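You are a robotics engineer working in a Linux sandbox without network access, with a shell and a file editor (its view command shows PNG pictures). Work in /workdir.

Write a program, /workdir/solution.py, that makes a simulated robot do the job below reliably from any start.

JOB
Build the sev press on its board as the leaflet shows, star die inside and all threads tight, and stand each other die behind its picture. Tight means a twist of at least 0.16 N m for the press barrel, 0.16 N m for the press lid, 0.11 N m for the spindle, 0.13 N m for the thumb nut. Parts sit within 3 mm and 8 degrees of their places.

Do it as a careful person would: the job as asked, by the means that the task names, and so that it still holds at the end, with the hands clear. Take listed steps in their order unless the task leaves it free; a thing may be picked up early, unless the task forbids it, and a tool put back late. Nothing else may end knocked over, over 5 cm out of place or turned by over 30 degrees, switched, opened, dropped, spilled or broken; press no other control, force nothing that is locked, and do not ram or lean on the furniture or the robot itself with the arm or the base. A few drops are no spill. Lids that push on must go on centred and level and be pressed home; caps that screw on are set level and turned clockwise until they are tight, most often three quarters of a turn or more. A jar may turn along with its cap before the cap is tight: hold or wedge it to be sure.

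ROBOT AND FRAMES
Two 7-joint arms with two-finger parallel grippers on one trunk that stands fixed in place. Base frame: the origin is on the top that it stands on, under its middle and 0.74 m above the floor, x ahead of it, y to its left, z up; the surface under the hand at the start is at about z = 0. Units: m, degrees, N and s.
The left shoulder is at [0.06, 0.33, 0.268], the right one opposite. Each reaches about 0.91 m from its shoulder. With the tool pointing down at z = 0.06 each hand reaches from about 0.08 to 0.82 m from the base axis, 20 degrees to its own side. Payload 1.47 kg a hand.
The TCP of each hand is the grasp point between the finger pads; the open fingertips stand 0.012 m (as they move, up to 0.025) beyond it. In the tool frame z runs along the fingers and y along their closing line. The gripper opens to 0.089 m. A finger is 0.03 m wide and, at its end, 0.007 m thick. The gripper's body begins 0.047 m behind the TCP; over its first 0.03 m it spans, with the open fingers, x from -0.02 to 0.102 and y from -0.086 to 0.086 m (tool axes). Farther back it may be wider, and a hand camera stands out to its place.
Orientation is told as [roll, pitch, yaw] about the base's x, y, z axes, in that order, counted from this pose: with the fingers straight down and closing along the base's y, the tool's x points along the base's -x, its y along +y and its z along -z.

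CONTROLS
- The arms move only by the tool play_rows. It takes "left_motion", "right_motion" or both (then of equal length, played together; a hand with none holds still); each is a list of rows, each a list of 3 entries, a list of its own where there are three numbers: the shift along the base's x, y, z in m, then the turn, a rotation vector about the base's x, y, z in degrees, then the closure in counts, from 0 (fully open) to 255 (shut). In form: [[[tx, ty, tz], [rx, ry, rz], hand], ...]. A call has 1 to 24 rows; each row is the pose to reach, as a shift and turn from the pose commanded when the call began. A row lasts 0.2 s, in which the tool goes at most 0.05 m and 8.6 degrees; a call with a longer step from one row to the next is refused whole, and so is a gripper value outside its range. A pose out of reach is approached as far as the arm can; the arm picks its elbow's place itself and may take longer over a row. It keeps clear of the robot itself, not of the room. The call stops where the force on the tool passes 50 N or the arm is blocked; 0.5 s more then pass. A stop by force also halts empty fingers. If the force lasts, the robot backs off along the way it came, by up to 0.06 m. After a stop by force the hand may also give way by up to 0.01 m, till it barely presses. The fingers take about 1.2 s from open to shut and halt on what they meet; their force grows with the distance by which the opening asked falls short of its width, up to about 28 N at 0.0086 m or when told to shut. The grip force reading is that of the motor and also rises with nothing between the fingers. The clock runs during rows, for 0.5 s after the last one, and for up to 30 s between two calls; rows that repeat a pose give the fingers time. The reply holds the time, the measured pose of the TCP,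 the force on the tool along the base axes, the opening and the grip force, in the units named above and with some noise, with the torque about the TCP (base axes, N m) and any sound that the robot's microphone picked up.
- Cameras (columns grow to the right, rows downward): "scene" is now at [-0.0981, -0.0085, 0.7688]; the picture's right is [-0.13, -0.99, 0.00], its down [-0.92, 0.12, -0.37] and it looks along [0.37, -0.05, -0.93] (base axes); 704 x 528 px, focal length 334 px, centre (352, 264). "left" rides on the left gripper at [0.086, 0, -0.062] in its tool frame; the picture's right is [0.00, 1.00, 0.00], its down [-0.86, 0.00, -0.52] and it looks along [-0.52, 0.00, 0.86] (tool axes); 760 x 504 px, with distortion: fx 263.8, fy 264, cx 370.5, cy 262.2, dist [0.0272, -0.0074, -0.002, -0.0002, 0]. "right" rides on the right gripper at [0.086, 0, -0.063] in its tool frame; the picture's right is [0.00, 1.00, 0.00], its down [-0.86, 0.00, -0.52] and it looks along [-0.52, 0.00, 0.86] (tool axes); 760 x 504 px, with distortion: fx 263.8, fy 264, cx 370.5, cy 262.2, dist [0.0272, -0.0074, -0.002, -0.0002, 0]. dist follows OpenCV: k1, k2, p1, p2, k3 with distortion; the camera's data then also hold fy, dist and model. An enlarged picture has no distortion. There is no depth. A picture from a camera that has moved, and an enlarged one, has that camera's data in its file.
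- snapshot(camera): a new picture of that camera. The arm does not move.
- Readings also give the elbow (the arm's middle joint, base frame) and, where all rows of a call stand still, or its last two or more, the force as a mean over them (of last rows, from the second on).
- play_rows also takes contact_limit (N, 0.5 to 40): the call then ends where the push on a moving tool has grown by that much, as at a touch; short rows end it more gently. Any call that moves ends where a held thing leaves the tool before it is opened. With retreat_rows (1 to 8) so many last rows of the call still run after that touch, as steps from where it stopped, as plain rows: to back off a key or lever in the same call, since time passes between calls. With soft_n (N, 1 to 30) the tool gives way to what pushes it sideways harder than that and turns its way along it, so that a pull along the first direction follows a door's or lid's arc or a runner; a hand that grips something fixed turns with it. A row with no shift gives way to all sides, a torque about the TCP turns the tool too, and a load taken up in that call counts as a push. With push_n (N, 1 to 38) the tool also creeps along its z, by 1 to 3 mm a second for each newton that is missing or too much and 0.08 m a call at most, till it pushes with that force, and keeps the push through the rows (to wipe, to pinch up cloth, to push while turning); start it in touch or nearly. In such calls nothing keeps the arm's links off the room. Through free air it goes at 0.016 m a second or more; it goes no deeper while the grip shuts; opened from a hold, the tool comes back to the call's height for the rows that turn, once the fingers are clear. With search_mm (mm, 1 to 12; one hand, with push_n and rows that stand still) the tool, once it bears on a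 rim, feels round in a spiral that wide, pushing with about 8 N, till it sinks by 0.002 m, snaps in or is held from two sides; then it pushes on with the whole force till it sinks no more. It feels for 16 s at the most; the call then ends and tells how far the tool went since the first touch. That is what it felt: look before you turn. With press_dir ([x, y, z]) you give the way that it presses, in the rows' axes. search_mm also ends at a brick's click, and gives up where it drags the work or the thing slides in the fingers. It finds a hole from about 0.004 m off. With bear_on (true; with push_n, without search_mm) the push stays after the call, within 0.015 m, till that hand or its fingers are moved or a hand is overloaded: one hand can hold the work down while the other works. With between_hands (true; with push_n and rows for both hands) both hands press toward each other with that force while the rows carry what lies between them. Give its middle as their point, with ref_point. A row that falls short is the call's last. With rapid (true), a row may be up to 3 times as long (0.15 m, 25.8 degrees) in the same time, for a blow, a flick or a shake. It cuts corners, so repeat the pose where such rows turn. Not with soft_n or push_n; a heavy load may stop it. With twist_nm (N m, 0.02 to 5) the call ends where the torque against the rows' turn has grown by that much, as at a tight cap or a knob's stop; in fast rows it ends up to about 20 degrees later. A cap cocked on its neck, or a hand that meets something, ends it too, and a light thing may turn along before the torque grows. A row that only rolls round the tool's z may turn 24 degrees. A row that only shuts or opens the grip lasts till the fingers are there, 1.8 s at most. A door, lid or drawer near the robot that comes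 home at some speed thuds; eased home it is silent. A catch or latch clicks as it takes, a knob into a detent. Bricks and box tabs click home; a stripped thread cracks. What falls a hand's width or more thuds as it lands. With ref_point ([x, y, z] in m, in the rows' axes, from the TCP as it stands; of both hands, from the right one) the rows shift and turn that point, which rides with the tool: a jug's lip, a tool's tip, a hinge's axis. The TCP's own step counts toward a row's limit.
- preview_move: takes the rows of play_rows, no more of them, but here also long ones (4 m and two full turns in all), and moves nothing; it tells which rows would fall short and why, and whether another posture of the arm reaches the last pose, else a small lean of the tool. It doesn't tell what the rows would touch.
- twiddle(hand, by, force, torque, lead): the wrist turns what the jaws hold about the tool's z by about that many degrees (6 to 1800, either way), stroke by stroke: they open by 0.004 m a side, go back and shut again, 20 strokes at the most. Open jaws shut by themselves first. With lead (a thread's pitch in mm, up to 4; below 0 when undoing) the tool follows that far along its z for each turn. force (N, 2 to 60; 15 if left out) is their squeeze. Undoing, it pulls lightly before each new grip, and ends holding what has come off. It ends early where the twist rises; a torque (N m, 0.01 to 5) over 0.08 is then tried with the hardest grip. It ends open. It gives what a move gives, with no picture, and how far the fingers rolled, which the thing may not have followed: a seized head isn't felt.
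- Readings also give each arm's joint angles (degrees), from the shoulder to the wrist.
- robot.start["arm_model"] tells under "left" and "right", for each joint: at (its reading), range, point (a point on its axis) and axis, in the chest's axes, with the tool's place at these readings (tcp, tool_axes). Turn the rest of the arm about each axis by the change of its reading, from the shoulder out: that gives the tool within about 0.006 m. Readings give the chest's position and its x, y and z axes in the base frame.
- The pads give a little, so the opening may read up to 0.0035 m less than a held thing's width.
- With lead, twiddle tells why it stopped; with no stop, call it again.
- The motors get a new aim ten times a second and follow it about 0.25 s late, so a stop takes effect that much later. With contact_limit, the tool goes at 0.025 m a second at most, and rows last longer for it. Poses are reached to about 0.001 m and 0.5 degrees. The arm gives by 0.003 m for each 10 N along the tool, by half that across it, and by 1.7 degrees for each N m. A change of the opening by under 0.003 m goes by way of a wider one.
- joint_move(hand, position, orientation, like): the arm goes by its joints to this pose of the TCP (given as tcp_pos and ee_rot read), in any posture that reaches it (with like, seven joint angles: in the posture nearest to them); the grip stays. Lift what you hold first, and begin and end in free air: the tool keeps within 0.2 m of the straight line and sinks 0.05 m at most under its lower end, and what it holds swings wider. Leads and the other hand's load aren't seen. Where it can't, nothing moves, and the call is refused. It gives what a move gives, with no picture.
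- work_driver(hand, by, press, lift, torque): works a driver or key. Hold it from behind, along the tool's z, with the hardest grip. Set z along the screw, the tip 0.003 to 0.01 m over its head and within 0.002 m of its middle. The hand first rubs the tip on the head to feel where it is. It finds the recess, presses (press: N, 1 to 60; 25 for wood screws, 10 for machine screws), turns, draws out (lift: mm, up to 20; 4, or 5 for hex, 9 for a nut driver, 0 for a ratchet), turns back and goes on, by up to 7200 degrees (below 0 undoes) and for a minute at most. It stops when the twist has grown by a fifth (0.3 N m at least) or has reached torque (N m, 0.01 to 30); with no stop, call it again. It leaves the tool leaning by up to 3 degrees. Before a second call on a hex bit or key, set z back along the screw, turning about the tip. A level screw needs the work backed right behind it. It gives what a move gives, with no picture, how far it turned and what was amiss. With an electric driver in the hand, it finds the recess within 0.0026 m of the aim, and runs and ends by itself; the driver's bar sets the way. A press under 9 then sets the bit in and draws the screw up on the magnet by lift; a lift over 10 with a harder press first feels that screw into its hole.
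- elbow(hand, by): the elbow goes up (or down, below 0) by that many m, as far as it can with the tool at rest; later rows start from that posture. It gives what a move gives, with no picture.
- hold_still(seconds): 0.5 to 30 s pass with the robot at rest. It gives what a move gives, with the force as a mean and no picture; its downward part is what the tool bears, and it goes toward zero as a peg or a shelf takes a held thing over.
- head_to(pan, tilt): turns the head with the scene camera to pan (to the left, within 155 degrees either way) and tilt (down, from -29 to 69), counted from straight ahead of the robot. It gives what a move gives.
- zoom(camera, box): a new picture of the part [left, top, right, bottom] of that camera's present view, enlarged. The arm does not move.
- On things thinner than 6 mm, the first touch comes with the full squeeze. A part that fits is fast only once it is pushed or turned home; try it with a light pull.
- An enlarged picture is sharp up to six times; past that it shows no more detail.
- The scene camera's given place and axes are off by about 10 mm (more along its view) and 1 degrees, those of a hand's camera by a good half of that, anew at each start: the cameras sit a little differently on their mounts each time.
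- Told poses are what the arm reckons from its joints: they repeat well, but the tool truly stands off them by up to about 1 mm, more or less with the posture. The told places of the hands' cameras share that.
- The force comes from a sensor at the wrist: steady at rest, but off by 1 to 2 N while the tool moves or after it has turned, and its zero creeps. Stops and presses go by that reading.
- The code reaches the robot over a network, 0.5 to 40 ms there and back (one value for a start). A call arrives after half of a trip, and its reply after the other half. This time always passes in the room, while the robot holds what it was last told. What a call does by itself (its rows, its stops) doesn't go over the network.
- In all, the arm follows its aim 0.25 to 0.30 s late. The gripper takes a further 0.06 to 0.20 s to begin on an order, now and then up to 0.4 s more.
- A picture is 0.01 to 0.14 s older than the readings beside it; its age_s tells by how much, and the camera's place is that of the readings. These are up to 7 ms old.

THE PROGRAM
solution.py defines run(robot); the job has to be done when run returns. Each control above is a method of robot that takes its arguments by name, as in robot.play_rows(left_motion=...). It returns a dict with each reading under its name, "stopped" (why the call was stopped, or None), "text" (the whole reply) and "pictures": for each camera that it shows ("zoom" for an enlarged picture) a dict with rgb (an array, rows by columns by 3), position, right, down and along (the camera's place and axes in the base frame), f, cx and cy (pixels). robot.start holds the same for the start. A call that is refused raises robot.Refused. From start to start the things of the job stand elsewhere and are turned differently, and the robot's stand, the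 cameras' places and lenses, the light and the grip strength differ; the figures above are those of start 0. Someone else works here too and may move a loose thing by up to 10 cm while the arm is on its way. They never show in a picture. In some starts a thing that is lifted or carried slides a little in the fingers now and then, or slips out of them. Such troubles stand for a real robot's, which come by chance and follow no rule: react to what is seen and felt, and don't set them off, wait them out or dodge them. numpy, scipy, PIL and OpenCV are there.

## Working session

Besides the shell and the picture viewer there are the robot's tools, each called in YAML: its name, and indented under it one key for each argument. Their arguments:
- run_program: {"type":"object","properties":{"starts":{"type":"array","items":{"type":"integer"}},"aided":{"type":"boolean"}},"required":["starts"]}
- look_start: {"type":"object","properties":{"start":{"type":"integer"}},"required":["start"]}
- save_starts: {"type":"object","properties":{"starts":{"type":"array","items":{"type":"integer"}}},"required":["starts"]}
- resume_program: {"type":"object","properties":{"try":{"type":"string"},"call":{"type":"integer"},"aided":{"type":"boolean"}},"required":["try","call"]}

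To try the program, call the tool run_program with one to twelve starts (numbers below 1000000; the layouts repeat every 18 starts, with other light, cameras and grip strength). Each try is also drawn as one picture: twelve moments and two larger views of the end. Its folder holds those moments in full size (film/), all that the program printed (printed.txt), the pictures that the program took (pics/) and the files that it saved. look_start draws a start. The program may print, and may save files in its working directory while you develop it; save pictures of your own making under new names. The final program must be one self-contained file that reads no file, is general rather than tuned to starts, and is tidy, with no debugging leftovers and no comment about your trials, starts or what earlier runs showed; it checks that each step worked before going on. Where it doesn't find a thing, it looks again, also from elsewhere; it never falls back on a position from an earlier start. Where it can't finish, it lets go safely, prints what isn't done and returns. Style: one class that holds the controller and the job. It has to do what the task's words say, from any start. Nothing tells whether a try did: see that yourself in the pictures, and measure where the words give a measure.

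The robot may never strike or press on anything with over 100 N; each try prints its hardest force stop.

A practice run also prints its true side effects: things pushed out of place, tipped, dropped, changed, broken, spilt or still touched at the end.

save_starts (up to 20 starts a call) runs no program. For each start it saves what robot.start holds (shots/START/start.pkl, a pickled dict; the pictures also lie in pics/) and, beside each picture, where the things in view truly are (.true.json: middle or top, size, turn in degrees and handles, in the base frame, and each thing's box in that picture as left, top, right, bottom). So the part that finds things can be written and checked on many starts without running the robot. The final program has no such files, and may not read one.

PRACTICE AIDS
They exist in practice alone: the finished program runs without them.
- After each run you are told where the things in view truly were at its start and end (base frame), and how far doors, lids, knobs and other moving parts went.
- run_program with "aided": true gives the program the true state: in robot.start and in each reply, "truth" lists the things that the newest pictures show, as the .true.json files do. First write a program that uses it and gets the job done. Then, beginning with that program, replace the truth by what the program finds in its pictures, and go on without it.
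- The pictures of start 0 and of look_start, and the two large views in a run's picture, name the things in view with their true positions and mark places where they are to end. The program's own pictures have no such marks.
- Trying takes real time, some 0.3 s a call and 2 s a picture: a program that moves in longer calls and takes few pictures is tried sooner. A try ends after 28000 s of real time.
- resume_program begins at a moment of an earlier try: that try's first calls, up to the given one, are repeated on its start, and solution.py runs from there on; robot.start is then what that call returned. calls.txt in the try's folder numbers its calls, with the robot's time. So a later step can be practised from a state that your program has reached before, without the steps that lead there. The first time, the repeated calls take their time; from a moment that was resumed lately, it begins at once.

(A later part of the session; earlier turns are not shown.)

```bash
cd /workdir; cat src/a_geometry.py src/b_models.py
```

```text
"""Builds the sev press on its board, as its leaflet shows, with two arms.

Every thing of the job has a small model (edges, solids, colours). The models are found in the
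pictures by colour and then fitted to the edges. The cameras are calibrated on the board. Each part
is measured where it stands, again in the fingers, and once more where it was put.

Poses are 4 x 4 matrices in the base frame, in metres; the models are written in millimetres.
"""
import itertools

import cv2
import numpy as np
from scipy.optimize import least_squares, linear_sum_assignment
from scipy.spatial.transform import Rotation

MM = 0.001
UP = np.array([0.0, 0.0, 1.0])


# ---------------------------------------------------------------- poses

def pose(place=(0, 0, 0), axes=np.eye(3)):
    result = np.eye(4)
    result[:3, :3], result[:3, 3] = axes, place
    return result


def shift(x=0.0, y=0.0, z=0.0):
    return pose((x, y, z))


def turn(axis, degrees):
    return pose(axes=Rotation.from_euler(axis, degrees, degrees=True).as_matrix())


def inverse(a):
    return pose(-a[:3, :3].T @ a[:3, 3], a[:3, :3].T)


def carry(a, points):
    return points @ a[:3, :3].T + a[:3, 3]


def nudged(a, step):
    """The pose shifted by step[:3] and turned about its own origin by step[3:] (radians)."""
    return pose(a[:3, 3] + step[:3], Rotation.from_rotvec(step[3:]).as_matrix() @ a[:3, :3])


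def step_between(a, b):
    """The step that nudges pose a to pose b."""
    return np.r_[b[:3, 3] - a[:3, 3], Rotation.from_matrix(b[:3, :3] @ a[:3, :3].T).as_rotvec()]


def wrap(degrees, period=360):
    return (degrees + period / 2) % period - period / 2


def yaw_of(a):
    return np.degrees(np.arctan2(a[1, 0], a[0, 0]))


def angle_between(a, b):
    return np.degrees(np.arccos(np.clip(a @ b, -1, 1)))


def pointing_down(place, yaw):
    """The tool's pose with its fingers straight down."""
    return pose(place) @ turn("z", yaw) @ turn("y", 180)


def tool_yaw(a):
    return wrap(yaw_of(a) + 180)


# ---------------------------------------------------------------- models
# An edge is an array of samples (point, tangent). A solid is (pose, half sizes, bore), a box where
# the bore is None and else a cylinder or tube about its z.

def circle(radius, z, x=0.0, y=0.0, count=40):
    a = (np.arange(count) + 0.5) * 2 * np.pi / count
    return np.c_[(x + radius * np.cos(a)) * MM, (y + radius * np.sin(a)) * MM, np.full(count, z * MM),
                 -np.sin(a), np.cos(a), np.zeros(count)]


def line(a, b, count):
    a, b = np.array(a, float) * MM, np.array(b, float) * MM
    along = (np.arange(count)[:, None] + 1.0) / (count + 1)
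    return np.c_[a + along * (b - a), np.tile((b - a) / np.linalg.norm(b - a), (count, 1))]


def polygon(corners, z, spacing):
    corners = [np.r_[c, z] for c in corners]
    return np.vstack([line(a, b, max(1, round(np.linalg.norm(b - a) / spacing)))
                      for a, b in zip(corners, corners[1:] + corners[:1])])


def rectangle(length, width, z, spacing, x=0.0, y=0.0):
    signs = ((-1, -1), (1, -1), (1, 1), (-1, 1))
    return polygon([(x + i * length / 2, y + j * width / 2) for i, j in signs], z, spacing)


def around(radius, count, first=0.0):
    return [(radius * np.cos(a), radius * np.sin(a)) for a in np.radians(first + np.arange(count) * 360 / count)]


def hexagon(across, z, x=0.0):
    return polygon([(x + i, j) for i, j in around(across / np.sqrt(3), 6)], z, 5)


def moved(a, edges):
    return np.c_[carry(a, edges[:, :3]), edges[:, 3:] @ a[:3, :3].T]


def box(x, y, z):
    """A box between these bounds."""
    bounds = np.array([x, y, z], float) * MM
    return pose(bounds.mean(1)), np.abs(bounds[:, 1] - bounds[:, 0]) / 2, None


def tube(radius, z, bore=0.0, x=0.0, y=0.0):
    return (shift(x * MM, y * MM, (z[0] + z[1]) / 2 * MM),
            np.array([radius, radius, (z[1] - z[0]) / 2]) * MM, bore * MM)


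def model(edges, solids, paint=(), limbs=(), period=0):
    """paint: (colour, samples) to find it by; limbs: (radius, from z, to z) of its round walls;
    period: the turn about z after which it looks the same, 0 if it is round."""
    skin = np.vstack([skin_of(solid) for solid in solids])
    middle = (skin.min(0) + skin.max(0)) / 2
    return dict(edges=np.vstack(edges), solids=solids, limbs=limbs, period=period, skin=skin, middle=middle,
                paint=[(colour, np.vstack(samples)[:, :3]) for colour, samples in paint],
                radius=np.linalg.norm(skin - middle, axis=1).max())


def skin_of(solid, spacing=0.012):
    """Points spread over a solid's outside."""
    at, half, bore = solid
    grid = [np.linspace(-h, h, 2 + int(2 * h / spacing)) for h in half]
    if bore is None:
        points = np.array(list(itertools.product(*grid)))
        points = points[(np.abs(points) > half - 1e-9).any(1)]
    else:
        points = np.array([(x, y, z) for x, y in around(half[0], 12) for z in grid[2]])
    return carry(at, points)


def distance(solids, points):
    """How far points are outside the nearest of these solids; below 0 within one."""
    nearest = np.full(points.shape[:-1], np.inf)
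    for at, half, bore in solids:
        local = (points - at[:3, 3]) @ at[:3, :3]
        if bore is None:
            out = np.abs(local) - half
        else:
            r = np.hypot(local[..., 0], local[..., 1])
            out = np.stack([np.maximum(r - half[0], bore - r if bore else -1), np.abs(local[..., 2]) - half[2]], -1)
        nearest = np.minimum(nearest, np.linalg.norm(np.maximum(out, 0), axis=-1) + np.minimum(out.max(-1), 0))
    return nearest


def placed(at, solids):
    return [(at @ a, half, bore) for a, half, bore in solids]


def holes(radius, middles, z, count):
    return np.vstack([circle(radius, z, x, y, count) for x, y in middles])


def die_pattern(name, z):
    """The outlines of a die's holes on its face at z; y is up when it stands."""
    if name == "three hole die":
        return holes(4.5, around(11, 3, 90), z, 16)
    if name == "coarse die":
        return holes(3, [(0, 0)] + around(13, 6), z, 10)
    if name == "fine die":
        return holes(1.1, [(0, 0)] + around(6, 6) + around(11.5, 12) + around(17.2, 18), z, 4)
    if name == "ribbon die":
        return np.vstack([rectangle(30, 2.4, z, 2.5, y=y) for y in (-7, 7)])
    return polygon([c for pair in zip(around(9, 6), around(4, 6, 30)) for c in pair], z, 2.5)


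def die_model(pattern=()):
    return model([circle(25.4, -1.5, count=56), circle(25.4, 1.5, count=56), *pattern], [tube(25.4, (-1.5, 1.5))],
                 paint=[("warm", [circle(20, 0, count=12)]), ("table", [circle(33, 0, count=12)])],
                 period=60 if pattern else 0)


def leaflet_model():
    lean = shift(y=-0.0965) @ turn("x", 63)
    margins = [line((-200, 4, 0), (200, 4, 0), 14)] + [line((x, 0, 0), (x, 280, 0), 6) for x in (-204, 204)]
    beside = [line((-200, -112, 0), (200, -112, 0), 14)] + [line((x, -100, 0), (x, -70, 40), 4) for x in (-226, 226)]
    behind = [box((-210, 210), (-90 + z / 2, 96), (0, z)) for z in range(30, 266, 45)]
    return model([moved(lean, rectangle(420, 297, 0, 12, y=148.5))],
                 placed(lean, [box((-210, 210), (0, 297), (-4, 0))]) + behind,
                 paint=[("grey", [moved(lean, m) for m in margins]), ("table", beside)], period=360)


SPARE_DIES = ("fine die", "coarse die", "ribbon die", "three hole die")
PICTURES = [(x, y) for y in (14.9, -42.1) for x in (25, 92)]
SLOTS = [(x, y + 25.1) for x, y in PICTURES]
POCKET = -65
STANDING = turn("x", 90)

MODELS = {
    "board": model(
        [rectangle(260, 130, 24, 8), hexagon(60.1, 24, POCKET), holes(17.2, PICTURES, 24, 24)]
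        + [rectangle(45.5, 3.9, 24, 5, x, y) for x, y in SLOTS],
        [box((-130, 130), (-65, 65), (0, 24))],
        paint=[("warm", [rectangle(236, 106, 24, 35)]), ("bright", [holes(9, PICTURES, 24, 4)]),
               ("table", [rectangle(300, 170, 15, 45)])], period=360),
    "leaflet": leaflet_model(),
    "die holder": model(
        [rectangle(70, 220, 18, 6)], [box((-35, 35), (-110, 110), (0, 18))],
        paint=[("warm", [rectangle(54, 204, 18, 25)]), ("table", [rectangle(104, 254, 12, 30)])], period=180),
    "parts holder": model(
        [rectangle(80, 150, 12, 5), circle(12, 40, y=40, count=16)],
        [box((-40, 40), (-75, 75), (0, 12)), tube(12, (12, 40), y=40), tube(15, (12, 24), y=-40)],
        paint=[("warm", [rectangle(64, 134, 12, 20)]), ("brass", [circle(17, 26, y=-40, count=8)]),
               ("table", [rectangle(110, 180, 8, 25)])], period=360),
    "cross handle": model(
        [rectangle(52.2, 22.2, 11.8, 3), rectangle(8.9, 8.9, 11.8, 1.5)]
        + [line((-26, y, 3.8), (26, y, 3.8), 10) for y in (-11.1, 11.1)]
        + [rectangle(35, 21, z, 6, x) for x in (-44, 44) for z in (0.6, 15.4)],
        [box((-26, 26), (-11, 11), (4, 11.7)), box((-61.5, -26.5), (-10.5, 10.5), (0.6, 15.4)),
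         box((26.5, 61.5), (-10.5, 10.5), (0.6, 15.4))],
        paint=[("red", [rectangle(24, 8, 12, 12, x) for x in (-44, 44)]), ("brass", [rectangle(40, 14, 11, 14)]),
               ("table", [rectangle(144, 46, 8, 20)])], period=180),
    "press barrel": model(
        [circle(22.8, 93.6, count=56), circle(25, 95, count=40), circle(25.8, 1, count=40)],
        [tube(25.7, (1, 93.6), 22.9)], limbs=[(25.9, 14, 82)],
        paint=[("warm", [circle(24, 94, count=12)]), ("warm", [line((0, 0, 0), (0, 0, 70), 6)]),
               ("table", [circle(38, 90, count=16), circle(38, 5, count=16)])]),
    "die ring": model(
        [hexagon(59, 20), hexagon(59, 0), circle(27.5, 20), circle(21, 3)],
        [tube(29.5, (0, 20), 27.3), tube(29.5, (0, 3), 21)],
        paint=[("warm", [circle(28.5, 18, count=12)]), ("table", [circle(6, 8, count=4)]),
               ("table", [circle(46, 10, count=16)])], period=60),
    "press lid": model(
        [circle(30, 15.7, count=56), circle(30, 0), circle(12.2, 27.8, count=20), circle(6.8, 27.8, count=16),
         circle(5.3, 26, count=20)],
        [tube(30, (0, 15.7)), tube(12.2, (15.7, 26), 5.3), tube(12.2, (26, 27.8), 6.8)], limbs=[(30, 2, 14)],
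        paint=[("warm", [circle(24, 14, count=12), circle(14, 16, count=8)]), ("brass", [circle(20, 16, count=8)]),
               ("table", [circle(42, 9, count=16)])]),
    "piston": model(
        [circle(22.1, 7.8, count=56), circle(22.1, 0, count=24), circle(6, 73, count=16), circle(7, 71.9, count=16)],
        [tube(22.1, (0, 7.8)), tube(7, (7.8, 71.9))], limbs=[(7, 12, 68)],
        paint=[("grey", [circle(15, 8, count=12)]), ("table", [circle(32, 5, count=16)])]),
    "thumb nut": model(
        [circle(12.5, 15.6), circle(8, 19.6, count=24), circle(12.5, 0)],
        [tube(12.5, (0, 15.6)), tube(8, (15.6, 19.6))], limbs=[(12.5, 2, 14)],
        paint=[("brass", [circle(5, 18, count=6)]), ("table", [circle(26, 10, count=16)])]),
    "spindle": model(
        [circle(10.8, 82), circle(10.8, 68), circle(2.1, 100, count=12)],
        [tube(5, (0, 68)), tube(10.8, (68, 82)), box((-4, 4), (-4, 4), (82, 89)), tube(3, (89, 99))],
        limbs=[(10.9, 69, 81), (4.6, 2, 66), (2.8, 90, 99)],
        paint=[("grey", [circle(6, 80, count=6)]), ("table", [circle(20, 78, count=12)])]),
    "star die": die_model([die_pattern("star die", 1.5)]),
    **{name: die_model() for name in SPARE_DIES},
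}


def finger_tip(opening):
    """How far the fingertips stand beyond the TCP: they swing on links 55 mm long."""
    return np.sqrt(0.055 ** 2 - (opening / 2 - 0.009) ** 2) - 0.030


def hand_solids(opening):
    """The gripper and its camera in the tool's frame."""
    tip, y = finger_tip(opening) / MM, opening / 2 / MM
    solids = [box((-20, 20), (-62 - y * 0.54, 62 + y * 0.54), (-77, -42)), box((-42, 42), (-60, 60), (-170, -60))]
    for side in (-1, 1):
        solids += [box((-15, 15), (side * y, side * (y + 7)), (tip - 18, tip)),
                   box((-15, 15), (side * y, side * (y + 13)), (tip - 42, tip - 18)),
                   box((-18, 18), (side * y, side * (y + 22)), (tip - 56, tip - 42)),
                   box((-18, 18), (side * y, side * (y + 38)), (tip - 72, tip - 56))]
    return solids


CAMERA_SOLID = box((40, 102), (-25, 25), (-110, -47))
```

```bash
cd /workdir; cat src/c_vision.py src/d_arm.py
```

```text
# ---------------------------------------------------------------- pictures
# A view is a dict: rgb, camera (its pose: right, down, along), f and centre, and what is worked
# out from the picture when it is first needed.

def told_camera(picture):
    axes = np.array([picture["right"], picture["down"], picture["along"]]).T
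    return pose(picture["position"], Rotation.from_matrix(axes).as_matrix())


def pixels(view, seen):
    """The pixels of points that are given in the camera's frame."""
    return seen[..., :2] / np.maximum(seen[..., 2:], 1e-3) * view["f"] + view["centre"]


def project(view, points):
    return pixels(view, carry(inverse(view["camera"]), points))


def inside(view, at, margin=3):
    height, width = view["rgb"].shape[:2]
    return (at[..., 0] > margin) & (at[..., 0] < width - margin) & (at[..., 1] > margin) & (at[..., 1] < height - margin)


def pixel_size(view, point):
    return max(carry(inverse(view["camera"]), point)[2], 0.02) / view["f"]


def sample(image, at):
    at = np.clip(at, -9, 9999).astype(np.float32)
    return np.concatenate([cv2.remap(image, part[..., 0], part[..., 1], cv2.INTER_LINEAR)
                           for part in np.array_split(at, 1 + len(at) // 30000)])


def smooth(view):
    if "smooth" not in view:
        view["smooth"] = cv2.GaussianBlur(16 * np.sqrt(view["rgb"].astype(np.float32)), (0, 0), 0.9)
    return view["smooth"]


def edge_field(view, blur):
    """Two channels that tell, by doubled angles, how clear an edge is at each pixel and how it runs."""
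    if "field" not in view:
        gx, gy = (cv2.Sobel(smooth(view), cv2.CV_32F, *order) / 8 for order in ((1, 0), (0, 1)))
        xx, yy, xy = (gx * gx).sum(2), (gy * gy).sum(2), (gx * gy).sum(2)
        view["field"] = np.dstack([xx - yy, 2 * xy]) / (xx + yy + 9)[..., None]
    return cv2.GaussianBlur(view["field"], (0, 0), blur)


def colours(view):
    """For each colour, how well each pixel matches it, judged against the table's own colour."""
    if "colours" not in view:
        log = np.log(cv2.GaussianBlur(view["rgb"].astype(np.float32), (0, 0), 0.8) + 8)
        tones = np.dstack([log[..., 0] - log[..., 2], log[..., 1] - log[..., 2], log.mean(2)])
        spots = project(view, np.array([(x, y, 0) for x in np.arange(0, 0.62, 0.01) for y in np.arange(-0.6, 0.6, 0.01)]))
        spots = spots[inside(view, spots)]
        table = sample(tones, spots[None])[0] if len(spots) > 50 else tones[::9, ::9].reshape(-1, 3)
        tones -= np.median(table[table[:, 0] <= np.percentile(table[:, 0], 10) + 0.15], axis=0)
        warmth, yellow, light = np.moveaxis(tones, 2, 0)

        def ramp(value, nought, one):
            return np.clip((value - nought) / (one - nought), 0, 1).astype(np.float32)

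        warm, share = ramp(warmth, 0.45, 0.7), yellow / np.maximum(warmth, 0.3)
        view["colours"] = dict(
            table=ramp(np.abs(warmth), 0.28, 0.16), warm=warm, brass=warm * ramp(share, 0.52, 0.6),
            red=ramp(warmth, 0.45, 0.6) * ramp(share, 0.42, 0.33), bright=ramp(light, 0.1, 0.4) * ramp(warmth, 0.25, 0.4),
            grey=ramp(warmth, 0.17, 0.28) * ramp(warmth, 0.75, 0.55) * ramp(light, -0.3, 0))
    return view["colours"]


def outline(shape, at, eye):
    """A model's edges at this pose, with the lines where its round walls turn away from the eye."""
    edges = [shape["edges"]]
    x, y, _ = carry(inverse(at), eye) / MM
    for radius, low, high in shape["limbs"]:
        if np.hypot(x, y) > 1.2 * radius:
            for side in (-1, 1):
                a = np.arctan2(y, x) + side * np.arccos(radius / np.hypot(x, y))
                foot = radius * np.cos(a), radius * np.sin(a)
                edges.append(line((*foot, low), (*foot, high), 3 + round((high - low) / 6)))
    return moved(at, np.vstack(edges))


def in_sight(view, points, own, others):
    """Which points are in the picture and hidden neither by their own solids nor by others."""
    rays = view["camera"][:3, 3] - points
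    lengths = np.linalg.norm(rays, axis=1)
    steps = np.geomspace(0.001, min(0.35, max(lengths.min() - 0.03, 0.01)), 48)
    along = points[:, None] + (rays / lengths[:, None])[:, None] * steps[:, None]
    middle = along.mean(0)
    spread = np.linalg.norm(along - middle, axis=2).max(0)
    others = [solid for solid in others if (distance([solid], middle) < spread + 0.003).any()]
    return (inside(view, project(view, points)) & (distance(own, along) > -0.3 * MM).all(1)
            & (distance(others, along) > np.minimum(0.05 * steps, 1.5 * MM) - 0.5 * MM).all(1))


def visible_edges(view, shape, at, others):
    """The edge samples that the view shows, in the model's own frame."""
    edges = outline(shape, at, view["camera"][:3, 3])
    return moved(inverse(at), edges[in_sight(view, edges[:, :3], placed(at, shape["solids"]), others)])


def normals(view, edges):
    along = project(view, edges[:, :3] + 1e-4 * edges[:, 3:]) - project(view, edges[:, :3])
    along /= np.linalg.norm(along, axis=1)[:, None] + 1e-12
    return np.c_[along[:, 1], -along[:, 0]]


def edge_score(view, edges, offsets, field):
    """How well these edges lie on the picture's edges, for each of the offsets."""
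    x, y = normals(view, edges).T
    seen = carry(inverse(view["camera"]), edges[:, :3]) + (offsets @ view["camera"][:3, :3])[:, None]
    found = sample(field, pixels(view, seen))
    return (found[..., 0] * (x * x - y * y) + found[..., 1] * 2 * x * y).mean(1)


def paint_score(view, shape, at, offsets):
    """How well a model's colours match the picture, for each of the offsets."""
    score = np.ones(len(offsets))
    for colour, points in shape["paint"]:
        seen = carry(inverse(view["camera"]) @ at, points) + (offsets @ view["camera"][:3, :3])[:, None]
        score *= sample(colours(view)[colour], pixels(view, seen)).mean(1)
    return score


def square_grid(reach, step):
    ticks = np.arange(-int(reach / step), int(reach / step) + 1) * step
    return np.array([(x, y, 0) for x in ticks for y in ticks])


def search_edges(view, edges, at, reach, swing, plane=np.eye(3)):
    """The pose, within reach along the plane and within swing degrees about its normal, that fits best."""
    size = pixel_size(view, carry(at, edges[:, :3].mean(0)))
    arm = np.linalg.norm(np.cross(edges[:, :3] @ at[:3, :3].T, plane[:, 2]), axis=1).max()
    edges = edges[::1 + len(edges) // 160]
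    while True:
        step = max(reach / 12, 1.5 * size)
        angle = np.degrees(1.5 * step / arm)
        offsets, field, trials = square_grid(reach, step) @ plane.T, edge_field(view, step / size / 2), []
        for k in range(-int(swing / angle), int(swing / angle) + 1):
            turned = nudged(at, np.r_[0, 0, 0, plane[:, 2] * np.radians(k * angle)])
            scores = edge_score(view, moved(turned, edges), offsets, field)
            trials.append((scores.max(), pose(offsets[scores.argmax()]) @ turned))
        at = max(trials, key=lambda trial: trial[0])[1]
        if step <= 3 * size:
            return at
        reach, swing = 2.5 * step, min(swing, 1.5 * angle)


def match_edges(view, edges, reach):
    """For each sample the gap in pixels to the picture's edge (nan if none), and how it changes
    as the sample shifts."""
    at, across = project(view, edges[:, :3]), normals(view, edges)
    along = np.c_[-across[:, 1], across[:, 0]]
    steps = np.arange(-reach - 1.5, reach + 1.6, 0.5)
    profile = sum(sample(smooth(view), (at + k * along)[:, None] + across[:, None] * steps[:, None]) for k in (-1.5, 0, 1.5))
    slope = np.linalg.norm(profile[:, 2:] - profile[:, :-2], axis=2) / 3
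    before, peak, after, steps = slope[:, :-2], slope[:, 1:-1], slope[:, 2:], steps[2:-2]
    merit = np.sqrt(peak) * np.exp(-0.5 * (steps / reach) ** 2) * ((peak >= before) & (peak >= after) & (peak > 2.5))
    best = np.arange(len(at)), merit.argmax(1)
    gap = steps[best[1]] + 0.25 * (before - after)[best] / np.minimum((before - 2 * peak + after)[best], -1e-6)
    seen = carry(inverse(view["camera"]), edges[:, :3])
    change = np.c_[across, -(across * seen[:, :2]).sum(1) / seen[:, 2]] * view["f"] / seen[:, 2:]
    return np.where(merit[best] > 0, gap, np.nan), change @ view["camera"][:3, :3].T


def edge_equations(view, edges, about, reach):
    """Weighted normal equations for the step about a point that brings the edges onto the picture's."""
    gap, change = match_edges(view, edges, reach)
    found, gap = ~np.isnan(gap), np.nan_to_num(gap)
    rows = np.c_[change, np.cross(edges[:, :3] - about, change)]
    weights = found / (1 + (gap / (0.3 * reach)) ** 2) ** 2 * min(1, 60 / len(edges)) / (0.25 * reach) ** 2
    return rows.T * weights @ rows, rows.T * weights @ gap


def tolerance(view, point):
    """How many pixels an edge may be off its model and still count."""
    return max(1.2, 0.3 * MM / pixel_size(view, point))


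def fit_edges(view, edges, at, prior, slack):
    """Refines a pose; slack tells how far it may stray from the prior (a 6 x 6 covariance).
    Gives the pose and the share of the edges that the picture bears out."""
    near = tolerance(view, carry(at, edges[:, :3].mean(0)))
    stiffness = np.linalg.inv(slack)
    for reach in np.array([4, 4, 3, 3, 2, 2, 1.6, 1.6]) * near:
        matrix, vector = edge_equations(view, moved(at, edges), at[:3, 3], reach)
        at = nudged(at, np.linalg.solve(matrix + stiffness, vector + stiffness @ step_between(at, prior)))
    gap, _ = match_edges(view, moved(at, edges), 1.6 * near)
    return at, np.mean(np.abs(np.nan_to_num(gap, nan=99)) < near)


def slack_of(millimetres, degrees, axes=np.eye(3)):
    """A covariance from the likely errors along and about these axes."""
    both = np.kron(np.eye(2), axes)
    return both @ np.diag(np.r_[np.array(millimetres) * MM, np.radians(degrees)] ** 2) @ both.T


def candidates(view, shape, rests, spots, count):
    """The poses on these spots where a model's colours match best, for each way it may rest."""
    spots = spots[inside(view, project(view, spots + shape["middle"][2] * UP))]
    found = []
    for rest, period in rests if len(spots) else ():
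        angle = max(np.degrees(0.008 / shape["radius"]), 3)
        for yaw in np.arange(0, period, angle) if period else [0]:
            at = turn("z", yaw) @ rest
            scores = paint_score(view, shape, at, spots)
            found += [(scores[i], pose(spots[i]) @ at) for i in np.argsort(-scores)[:60] if scores[i] > 0.12]
    best = []
    for score, at in sorted(found, key=lambda item: -item[0]):
        if len(best) < count and all(np.linalg.norm(at[:3, 3] - other[:3, 3]) > 0.4 * shape["radius"] for other in best):
            best.append(at)
    return best


def detect(view, shape, rests, spots, others, depth_error):
    """The best match of a model in a view, as (merit, pose), or None."""
    best = None
    for guess in candidates(view, shape, rests, spots, 4):
        edges = visible_edges(view, shape, guess, others)
        if len(edges) < 0.25 * len(shape["edges"]) or distance(others, carry(guess, shape["middle"])) < 0:
            continue
        at = search_edges(view, edges, guess, 0.012, np.degrees(0.016 / shape["radius"]))
        at, share = fit_edges(view, edges, at, at, slack_of((5, 5, depth_error), (0.3, 0.3, 5)))
        eye = view["camera"][:3, 3]
        merit = share * paint_score(view, shape, at, np.zeros((1, 3)))[0] ** 0.5
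        at[:3, 3] = eye + (at[:3, 3] - eye) * (eye[2] - guess[2, 3]) / (eye[2] - at[2, 3])
        if best is None or merit > best[0]:
            best = merit, at
    return best


# ---------------------------------------------------------------- the arms

def spin(axis, radians):
    cross = np.array([[0, -axis[2], axis[1]], [axis[2], 0, -axis[0]], [-axis[1], axis[0], 0]])
    return np.eye(3) + np.sin(radians) * cross + (1 - np.cos(radians)) * cross @ cross


def arm_chain(arm, angles):
    """The tool's pose, and the joints' points and axes, at these joint angles."""
    a, points, axes = arm["chest"], [], []
    for point, axis, angle in zip(arm["point"], arm["axis"], np.radians(angles - arm["at"])):
        points.append(carry(a, point))
        axes.append(a[:3, :3] @ axis)
        turned = spin(axis, angle)
        a = a @ pose(point - turned @ point, turned)
    return a @ arm["tool"], np.array(points), np.array(axes)


def arm_solve(arm, target, angles, wrist=None):
    """Joint angles near the given ones for this tool pose, with joint 5 near wrist if that is
    given; None if there are none. The joints' ranges aren't heeded."""
    angles = np.array(angles, float)
    for _ in range(60):
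        tool, points, axes = arm_chain(arm, angles)
        miss = step_between(tool, target) * [1, 1, 1, 0.3, 0.3, 0.3]
        jacobian = np.r_[np.cross(axes, tool[:3, 3] - points).T, 0.3 * axes.T]
        if wrist is not None:
            jacobian = np.r_[jacobian, [[0, 0, 0.002, 0, 0, 0, 0], [0, 0, 0, 0, 0.006, 0, 0]]]
            miss = np.r_[miss, np.radians([-0.002 * angles[2], 0.006 * (wrist - angles[4])])]
        step = np.degrees(np.linalg.solve(jacobian.T @ jacobian + 2e-5 * np.eye(7), jacobian.T @ miss))
        angles += step * min(1, 20 / (np.abs(step).max() + 1e-9))
        if np.abs(step).max() < 0.1:
            break
    return angles if np.linalg.norm(miss[:6]) < 0.002 else None


def joint_room(arm, angles):
    """How many degrees each joint is from the end of its range."""
    return np.minimum(angles - arm["range"][:, 0], arm["range"][:, 1] - angles)


def segment_points(a, b, count):
    return a + np.linspace(0, 1, count)[:, None] * (b - a)


def between(a, b, length, degrees):
    """Evenly spaced poses from a (left out) to b."""
    step = step_between(a, b)
    count = max(1, int(np.ceil(max(np.linalg.norm(step[:3]) / length, np.degrees(np.linalg.norm(step[3:])) / degrees) - 1e-6)))
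    return [nudged(a, step * (i + 1) / count) for i in range(count)]


def along(start, waypoints, length, degrees):
    return [p for a, b in zip([start] + waypoints, waypoints) for p in between(a, b, length, degrees)]


def as_rows(start, poses, closure):
    steps = [step_between(start, p) for p in poses]
    return [[s[:3].tolist(), np.degrees(s[3:]).tolist(), closure] for s in steps]
```

```bash
cd /workdir; cat src/e_controller.py src/f_job.py dev/harness.py dev/build.sh
```

```text
# ---------------------------------------------------------------- the job

HANDS = ("left", "right")
SIDE = {"left": 1, "right": -1}
BODY = [tube(66, (0, 335), x=60, y=y) for y in (330, -330)] + [tube(52, (0, 130)), box((-130, 62), (-32, 32), (100, 900))]
LOOSE = ("cross handle", "press barrel", "die ring", "press lid", "piston", "thumb nut")
FIXTURES = ("board", "leaflet", "die holder", "parts holder")
SHUT = 255
HIGH = 0.35
FOUND = 0.55
RESTING = slack_of((4, 4, 0.6), (0.2, 0.2, 4))


class SevPress:
    """The controller of the two arms and the job that it does."""

    def __init__(self, robot):
        self.robot = robot
        self.readings = dict(robot.start)
        self.arms = {hand: self.arm_model(hand) for hand in HANDS}
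        self.aim = {hand: self.tool(hand) for hand in HANDS}
        self.closure = dict.fromkeys(HANDS, 0)
        self.lens = {name: dict(f=p["f"], centre=np.array([p["cx"], p["cy"]]), size=np.array(p["rgb"].shape[1::-1]))
                     for name, p in robot.start["pictures"].items()}
        self.mount = {hand: inverse(self.tool(hand)) @ told_camera(robot.start["pictures"][hand]) for hand in HANDS}
        self.head = told_camera(robot.start["pictures"]["scene"])
        self.correction = {name: np.eye(4) for name in self.lens}
        self.things = {}
        self.held = {}
        self.slot = {}
        self.built = []

    # ---- readings

    def call(self, control, **arguments):
        reply = getattr(self.robot, control)(**arguments)
        self.readings.update(reply)
        return reply

    def arm_model(self, hand):
        told = self.readings["arm_model"][hand]
        arm = {key: np.array(told[key], float) for key in ("point", "axis", "at", "range")}
        arm["axis"] /= np.linalg.norm(arm["axis"], axis=1)[:, None]
        arm["tool"] = pose(told["tcp"], Rotation.from_matrix(np.array(told["tool_axes"]).T).as_matrix())
        arm["chest"] = pose(self.readings["chest position"])
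        return arm

    def tool(self, hand):
        return pose(self.readings[hand + "_tcp_pos"]) @ turn("xyz", self.readings[hand + "_ee_rot"]) @ turn("y", 180)

    def angles(self, hand):
        return np.array(self.readings[hand + "_joint angles"])

    def opening(self, hand):
        return self.readings[hand + "_grip_width"]

    def solids(self, without=()):
        """The robot's own columns and all things that stand somewhere."""
        return BODY + [solid for name, at in self.things.items() if name not in without
                       for solid in placed(at, MODELS[name]["solids"])]

    # ---- moving

    def play(self, hand, poses, **options):
        """Plays these poses as rows, and gives the reason if it was stopped on the way."""
        for first in range(0, len(poses), 24):
            part = poses[first:first + 24]
            reply = self.call("play_rows", **{hand + "_motion": as_rows(self.aim[hand], part, self.closure[hand])}, **options)
            self.aim[hand] = self.tool(hand) if reply["stopped"] or "push_n" in options else part[-1]
            if reply["stopped"]:
                return reply["stopped"]
        return None

    def move(self, hand, *waypoints, length=0.035, rest=2, **options):
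        poses = along(self.aim[hand], list(waypoints), length, 8.4)
        return self.play(hand, poses + poses[-1:] * rest, **options)

    def lift(self, hand, height, length=0.02):
        return self.move(hand, shift(z=height) @ self.aim[hand], length=length)

    def grip(self, hand, opening):
        self.closure[hand] = int(np.clip(round(SHUT * (1 - opening / 0.0893)), 0, SHUT))
        self.play(hand, [self.aim[hand]] * 2)

    def hand_skin(self, hand, opening):
        """Points on the hand and on what it holds, in the tool's frame."""
        points = [skin_of(solid, 0.014) for solid in hand_solids(opening) + [CAMERA_SOLID]]
        if hand in self.held:
            name, at = self.held[hand]
            points.append(carry(at, MODELS[name]["skin"]))
        return np.vstack(points)

    @staticmethod
    def clearance(skin, poses, solids):
        points = np.vstack([carry(p, skin) for p in poses])
        hubs = np.array([carry(p, skin.mean(0)) for p in poses])
        reach = np.linalg.norm(skin - skin.mean(0), axis=1).max() + 0.03
        return min(0.03, distance([s for s in solids if distance([s], hubs).min() < reach], points).min())

    def follow(self, hand, angles, waypoints):
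        """The joint angles at the end of these waypoints, or None if the arm can't go through them."""
        arm, room = self.arms[hand], placed(self.things.get("leaflet", shift(z=-9)), MODELS["leaflet"]["solids"])
        needed = np.minimum([5, 3, 5, 2, 5, 5, 12], joint_room(arm, angles) - 1)
        for p in along(arm_chain(arm, angles)[0], waypoints, 0.04, 20):
            angles = arm_solve(arm, p, angles)
            if angles is None or (joint_room(arm, angles) < needed).any() or angles[3] < 25:
                return None
            joints = arm_chain(arm, angles)[1]
            if distance(room, np.vstack([segment_points(joints[3], joints[4], 6), joints[6]])).min() < 0.06:
                return None
        return angles

    def in_reach(self, hand, waypoints):
        poses = along(self.aim[hand], waypoints, 0.3, 90)[:24]
        return "every row is in reach" in self.call("preview_move", **{hand + "_motion": as_rows(self.aim[hand], poses, 0)})["text"]

    def route(self, hand, start, angles, target, then=()):
        """Waypoints (up, across, down) to the target, clear of all things, from which the arm can
        go on through the poses `then`; None if there are none."""
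        skin, solids = self.hand_skin(hand, self.opening(hand)), self.solids()
        spin_step = step_between(start, target)[3:]
        angle = np.linalg.norm(spin_step)
        spins = [spin_step] + ([spin_step * (1 - 2 * np.pi / angle)] if angle > 0.5 else [])
        near = np.linalg.norm(target[:2, 3] - start[:2, 3]) < 0.01 and angle < 0.1
        for detour, spin_step in itertools.product((0, 0.12), spins):
            for extra in (0, 0.025, 0.05, 0.08, 0.12, 0.17, 0.23, 0.3):
                height = max(start[2, 3], target[2, 3]) + extra
                a, b = np.r_[start[:2, 3], height], np.r_[target[:2, 3], height]
                across = [nudged(pose(a + (b - a) * k + [detour * np.sin(np.pi * k), 0, 0], start[:3, :3]),
                                 np.r_[0, 0, 0, spin_step * k]) for k in np.linspace(0, 1, 5)]
                if near or self.clearance(skin, along(across[0], across, 0.03, 15), solids) > 0.015:
                    if self.follow(hand, angles, across + [target, *then]) is not None:
                        return across + [target]
                    break
        return None

    def homes(self, hand):
        """Poses with postures, high over the table, from which the arm sets out: one with the wrist
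        inside the tool, and two with it outside, for things close to the shoulder."""
        arm, side = self.arms[hand], SIDE[hand]
        park = pointing_down((0.34, side * 0.46, HIGH), 180 + side * 25)
        homes = [(park, arm_solve(arm, park, [-25, -30, 0, 130, 0, 80, 0], 0))]
        for wrist in (160, -160):
            angles = np.array([wrist / 8, -20, -wrist / 8, 131, wrist, -67, 0])
            at = arm_chain(arm, angles)[0]
            at = pointing_down(np.r_[at[:2, 3], HIGH], tool_yaw(at))
            homes.append((at, arm_solve(arm, at, angles, wrist)))
        return homes

    def rise(self, hand):
        """Takes the hand straight up over everything, or up and toward its shoulder."""
        start = self.aim[hand]
        inward = np.array([0.36, SIDE[hand] * 0.33, 0]) - start[:3, 3] * [1, 1, 0]
        for share in (0, 0.3, 0.6, 1):
            waypoints = [shift(z=max(0, 0.2 - start[2, 3])) @ start, pose(inward * share + max(0, HIGH - start[2, 3]) * UP) @ start]
            if self.in_reach(hand, waypoints):
                break
        if start[2, 3] < HIGH - 0.01:
            self.move(hand, *waypoints, length=0.045, rest=0)

    def go_home(self, hand, home):
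        at, angles = home
        if np.abs(self.angles(hand) - angles).max() > 8:
            self.rise(hand)
            self.call("joint_move", hand=hand, position=at[:3, 3].tolist(), like=angles.tolist(),
                      orientation=Rotation.from_matrix((at @ turn("y", 180))[:3, :3]).as_euler("xyz", degrees=True).tolist())
            self.aim[hand] = self.tool(hand)

    def park(self, hand):
        self.go_home(hand, self.homes(hand)[0])

    def travel(self, options):
        """Goes to the first of these (hand, target, poses to go on through) that can be reached, by way
        of a home if need be. Gives its number, or None."""
        for home in (None, 0, 1, 2):
            for number, (hand, target, then) in enumerate(options):
                start, angles = (self.aim[hand], self.angles(hand)) if home is None else self.homes(hand)[home]
                waypoints = self.route(hand, start, angles, target, then)
                if waypoints is None:
                    continue
                self.park(HANDS[1 - HANDS.index(hand)])
                if home is not None:
                    try:
                        self.go_home(hand, (start, angles))
                    except self.robot.Refused:
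                        continue
                if self.in_reach(hand, waypoints + list(then)):
                    stopped = self.move(hand, *waypoints, length=0.03 if hand in self.held else 0.045, rest=3)
                    if stopped:
                        raise RuntimeError(f"the {hand} arm was stopped on its way: {stopped}")
                    return number
        return None

    # ---- seeing

    def look(self, camera, point=None, radius=None, part=(0, 0, 1, 1)):
        """An enlarged view of what lies within radius of a point, or of a part of the camera's picture."""
        lens = self.lens[camera]
        frame = np.array(part) * np.tile(lens["size"], 2)
        if point is not None:
            told = self.head if camera == "scene" else self.tool(camera) @ self.mount[camera]
            seen = carry(inverse(told @ self.correction[camera]), point)
            half = lens["size"] / 2 * np.clip(2 * lens["f"] * radius * np.linalg.norm(seen) / seen[2] ** 2 / lens["size"][1], 1 / 6, 1)
            middle = np.clip(pixels(lens, seen), half, lens["size"] - half)
            frame = np.r_[middle - half, middle + half]
        picture = self.call("zoom", camera=camera, box=[round(v) for v in frame])["pictures"]["zoom"]
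        told = told_camera(picture)
        view = dict(name=camera, rgb=picture["rgb"], f=picture["f"], centre=np.array([picture["cx"], picture["cy"]]) - 0.5,
                    told=told, camera=told @ self.correction[camera], hands=[])
        if camera == "scene":
            self.head = told
        else:
            view["tool"] = told @ inverse(self.mount[camera])
        for hand in HANDS:
            tool = view["tool"] if hand == camera else self.tool(hand)
            view["hands"] += placed(tool, hand_solids(self.opening(hand)))
        return view

    def occluders(self, view, name):
        solids = self.solids(without=[name]) + view["hands"]
        for hand, (held, at) in self.held.items():
            if held != name:
                solids += placed(view.get("tool", self.tool(hand)) @ at, MODELS[held]["solids"])
        return solids

    def measure(self, view, name, guess, reach, swing=0, slack=RESTING, plane=np.eye(3)):
        """Fits a thing near a guessed pose. Gives the pose and the share of its edges that were seen."""
        shape, others = MODELS[name], self.occluders(view, name)
        at, share = guess, 0
        for searched in (False, True):
            edges = visible_edges(view, shape, at, others)
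            if len(edges) < 20:
                return guess, 0
            if searched:
                at, share = fit_edges(view, edges, at, at, slack)
            else:
                at = search_edges(view, edges, at, reach, swing, plane)
        return at, share

    def search(self, views, names, near=None):
        """Finds these things in the views, the clearest first; near limits it to (point, radius)."""
        found = []
        for name, view in itertools.product(names, views):
            shape = MODELS[name]
            centre, radius = near or ((0.3, 0, 0), 0.7)
            spots = square_grid(radius, np.clip(shape["radius"] / 8, 0.004, 0.01)) + np.r_[centre[:2], 0]
            spots = spots[(spots[:, 0] > -0.15) & (spots[:, 0] < 0.78)]
            match = detect(view, shape, [(np.eye(4), shape["period"])], spots, self.occluders(view, name),
                           1.5 if self.slot else 8)
            if match and match[0] > (0.4 if name == "leaflet" else 0.5):
                found.append((*match, name))
        for merit, at, name in sorted(found, key=lambda item: -item[0]):
            if name not in self.things and distance(self.solids(), carry(at, MODELS[name]["skin"] * 0.8) + 2 * MM * UP).min() > 0:
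                self.things[name] = at

    def survey(self, names):
        """Looks over the table for these things: from the head and the parked hands, then from elsewhere."""
        for name in names:
            self.things.pop(name, None)
        for hand in HANDS:
            self.park(hand)
        views = [self.look("scene", np.array([0.3, y, 0]), 0.32) for y in (0.25, -0.25)]
        views += [self.look(hand, np.array([0.25, SIDE[hand] * 0.4, 0]), 0.2) for hand in HANDS]
        for _ in range(2):
            self.search(views, [name for name in names if name not in self.things])
        for (x, y, yaw), hand in itertools.product(((0.25, 0.12, 180), (0.4, 0.25, 90), (0.2, 0.55, 270), (0.42, 0.45, 0)), HANDS):
            missing = [name for name in names if name not in self.things]
            if missing and self.travel([(hand, pointing_down((x, SIDE[hand] * y, 0.32), SIDE[hand] * yaw), [])]) is not None:
                self.search([self.look(hand, part=(0.12, 0, 0.88, 0.76))], missing)
        missing = [name for name in names if name not in self.things]
        if missing:
            raise RuntimeError("can't find the " + ", ".join(missing))

    def adjust(self, views, board_slack):
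        """Corrects a camera's place on its mount, and the board's pose, by views of the board."""
        camera, board, sightings = views[0]["name"], self.things["board"], []
        for view in views:
            at, _ = self.measure(view, "board", board, 0.035, 5, slack_of((20, 20, 20), (2, 2, 3)))
            at, share = self.measure(view, "board", at, 0.002, 0, slack_of((20, 20, 20), (2, 2, 3)))
            if share > FOUND:
                edges = moved(at, visible_edges(view, MODELS["board"], at, self.occluders(view, "board")))
                spread = np.linalg.inv(edge_equations(view, edges, at[:3, 3], 2)[0]) + slack_of([0.25] * 3, [0.04] * 3)
                sightings.append((view["told"], inverse(view["camera"]) @ at, np.linalg.inv(np.linalg.cholesky(spread))))
        if len(sightings) < min(len(views), 3):
            return False

        def misses(x):
            return np.concatenate([weight @ step_between(nudged(board, x[6:]), told @ nudged(np.eye(4), x[:6]) @ seen)
                                   for told, seen, weight in sightings]
                                  + [x[:6] / ([0.01] * 3 + [0.02] * 3), x[6:] / np.sqrt(np.diag(board_slack))])

        result = least_squares(misses, np.zeros(12), x_scale=0.001)
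        if np.abs(result.fun).max() > 6:
            return False
        self.correction[camera] = nudged(np.eye(4), result.x[:6])
        self.things["board"] = nudged(board, result.x[6:])
        return True

    def calibrate(self, hand):
        """Views the board from three sides to learn where the hand's camera truly sits."""
        for _ in range(3):
            board = self.things["board"]
            self.things["board"] = shift(*board[:2, 3]) @ turn("z", yaw_of(board))
            middle, views = np.r_[board[:2, 3], 0.024], []
            outward = np.degrees(np.arctan2(middle[1] - SIDE[hand] * 0.33, middle[0] - 0.06)) + 180
            for yaw in (-90, 0, 90):
                options = [(hand, pointing_down(middle + [-back, 0, 0.17], outward + yaw), []) for back in (0, 0.04, 0.08)]
                options = [o for o in options if self.clearance(self.hand_skin(hand, 0.089), [o[1]], self.solids()) > 0.02]
                if self.travel(options) is not None:
                    views.append(self.look(hand, middle, 0.125))
            if len(views) == 3 and self.adjust(views, slack_of((30, 30, 0.01), (0.01, 0.01, 5))):
                return
            self.survey(["board"])
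        raise RuntimeError(f"can't calibrate the {hand} camera")

    # ---- the job

    def prepare(self):
        self.call("head_to", pan=0, tilt=62)
        self.head = self.look("scene")["told"]
        self.survey(["board", "leaflet"])
        for hand in HANDS:
            self.calibrate(hand)
        self.park("right")
        self.adjust([self.look("scene", self.things["board"][:3, 3], 0.14)], slack_of([0.1] * 3, [0.02] * 3))
        self.slot = {"x": 1}
        self.survey(FIXTURES[1:] + LOOSE)
import sys,os,time,pickle,functools,traceback,glob
import numpy as np,cv2
import job
from job import *
np.set_printoptions(precision=4,suppress=True,linewidth=200)
def ps(a):
    a=np.asarray(a);z=a[:3,2]
    return '(%.1f %.1f %.1f y%.1f t%.1f,%.1f)'%(*(a[:3,3]*1000),yaw_of(a),*np.degrees(np.arcsin(np.clip(z[:2],-1,1))))
def fmt(x):
    if isinstance(x,np.ndarray): return ps(x) if x.shape==(4,4) else (str(x) if x.size<8 else '..')
    if isinstance(x,dict): return 'v%s'%x.get('id') if 'rgb' in x else '{..}'
    if isinstance(x,(list,tuple)): return '['+' '.join(fmt(y) for y in x[:4])+(' +%d'%(len(x)-4) if len(x)>4 else '')+']'
    if isinstance(x,(float,np.floating)): return '%.4g'%x
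    return str(x)
class Proxy:
    def __init__(s,r,n=0): s._r=r;s.n=n;s.start=r.start;s.Refused=r.Refused
    def __getattr__(s,k):
        def f(**kw):
            s.n+=1
            try: r=getattr(s._r,k)(**kw)
            except s.Refused as e: log(f'  #{s.n} {k} REFUSED {e}');raise
            if k in('zoom','snapshot'): return r
            if k=='preview_move':
                if 'every row' not in r['text']: log(f'  #{s.n} preview',r['text'])
                return r
            h=kw.get('hand') or ('left' if 'left_motion' in kw else 'right' if 'right_motion' in kw else getattr(s,'h','left'));s.h=h
            o={a:b for a,b in kw.items() if not a.endswith('_motion') and a not in('hand','like','position','orientation')}
            m=kw.get(h+'_motion');extra=[l for l in r['text'].split('\n') if not l.startswith(('clock','left_','right_','chest','head pan','left joints allow','right joints allow'))]
            log(f"  #{s.n} t{r['clock']} {k[:5]} {h[0]}{len(m) if m else ''} {o or ''} p{np.round(np.array(r[h+'_tcp_pos'])*1000,1).tolist()} r{r[h+'_ee_rot']} F{r.get(h+'_mean force',r[h+'_contact_force'])} Tz{r[h+'_ft_torque'][2]} w{r[h+'_grip_width']*1000:.1f}/{r[h+'_gripper_force']} q{[round(x) for x in r[h+'_joint angles']]}",*extra)
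            return r
        return f
OUT=None;T0=time.time()
def log(*a): print(*a,file=OUT,flush=True)
QUIET={'call','arm_model','tool','angles','opening','solids','play','move','lift','grip','hand_skin','clearance','follow','in_reach','route','homes','occluders','look','park','go_home','rise','where','seat','force'}
STATE=['aim','closure','lens','mount','head','correction','things','held','slot','built','arms']
class Dev(SevPress):
    def __init__(s,robot,resume=None):
        global OUT;OUT=open('out.txt','w');os.makedirs('v',exist_ok=True);s.nv=0;s.depth=0
        if resume is None: SevPress.__init__(s,Proxy(robot))
        else:
            s.__dict__.update(pickle.load(open(glob.glob('/workdir/runs/%03d_*'%resume[0])[0]+'/cp_%d.pkl'%resume[1],'rb')));s.robot=Proxy(robot,resume[1])
        s.truth={t['name']:t for t in robot.start.get('truth',[])}
    def checkpoint(s,tag=''):
        d={k:v for k,v in s.__dict__.items() if k not in('robot','depth')};d['readings']={k:v for k,v in s.readings.items() if k!='pictures'}
        pickle.dump(d,open('cp_%d.pkl'%s.robot.n,'wb'));log('CHECKPOINT',s.robot.n,tag,'real %.0f'%(time.time()-T0))
    def look(s,*a,**k):
        v=SevPress.look(s,*a,**k);s.nv+=1;v['id']=s.robot.n
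        for t in s.readings.get('truth',[]) or []: s.truth[t['name']]=t
        d={k:x for k,x in v.items() if k!='rgb'};d.update(things=dict(s.things),held=dict(s.held),truth=dict(s.truth))
        pickle.dump(d,open('v/%d.pkl'%v['id'],'wb'))
        return v
    def report(s):
        for n,at in s.things.items():
            t=s.truth.get({'board':'press board','leaflet':'sev press leaflet'}.get(n,n))
            log('   ',n,ps(at),(t['centre'],t['yaw'],t['tilt'],t['foot_top_z']) if t else '')
def wrapm(name,f):
    @functools.wraps(f)
    def g(s,*a,**k):
        n0=s.robot.n;leaf=name in('measure','search','adjust')
        if not leaf: log(' '*s.depth+'>',name,*[fmt(x) for x in a],*[f'{p}={fmt(x)}' for p,x in k.items()])
        s.depth+=1
        try: r=f(s,*a,**k)
        finally: s.depth-=1
        if leaf: log(' '*s.depth+'=',name,*[fmt(x) for x in a[:3]],'->',fmt(r))
        elif r is not None: log(' '*s.depth+'<',name,fmt(r))
        return r
    return g
for name,f in list(vars(SevPress).items()):
    if callable(f) and not isinstance(f,staticmethod) and not name.startswith('_') and name not in QUIET: setattr(Dev,name,wrapm(name,f))
_detect=job.detect
def detect_logged(view,shape,*a):
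    r=_detect(view,shape,*a)
    if r and OUT: log('      detect',fmt(view),[n for n,m in MODELS.items() if m is shape][0],fmt(r))
    return r
job.detect=detect_logged
def guarded(f):
    def g(robot):
        try: f(robot)
        except Exception: log(traceback.format_exc());print(traceback.format_exc()[-600:])
        log('real %.0f'%(time.time()-T0))
    return g
def loadview(run,i):
    d=glob.glob('/workdir/runs/%03d_*'%run)[0];v=pickle.load(open(f'{d}/v/{i}.pkl','rb'))
    v['rgb']=cv2.imread(f'{d}/pics/{i:03d}_zoom.png')[...,::-1].copy();return v
#!/bin/bash
cat /workdir/src/*.py > /workdir/dev/job.py
```

```bash
cd /workdir; bash dev/build.sh
```

```text
(no output)
```

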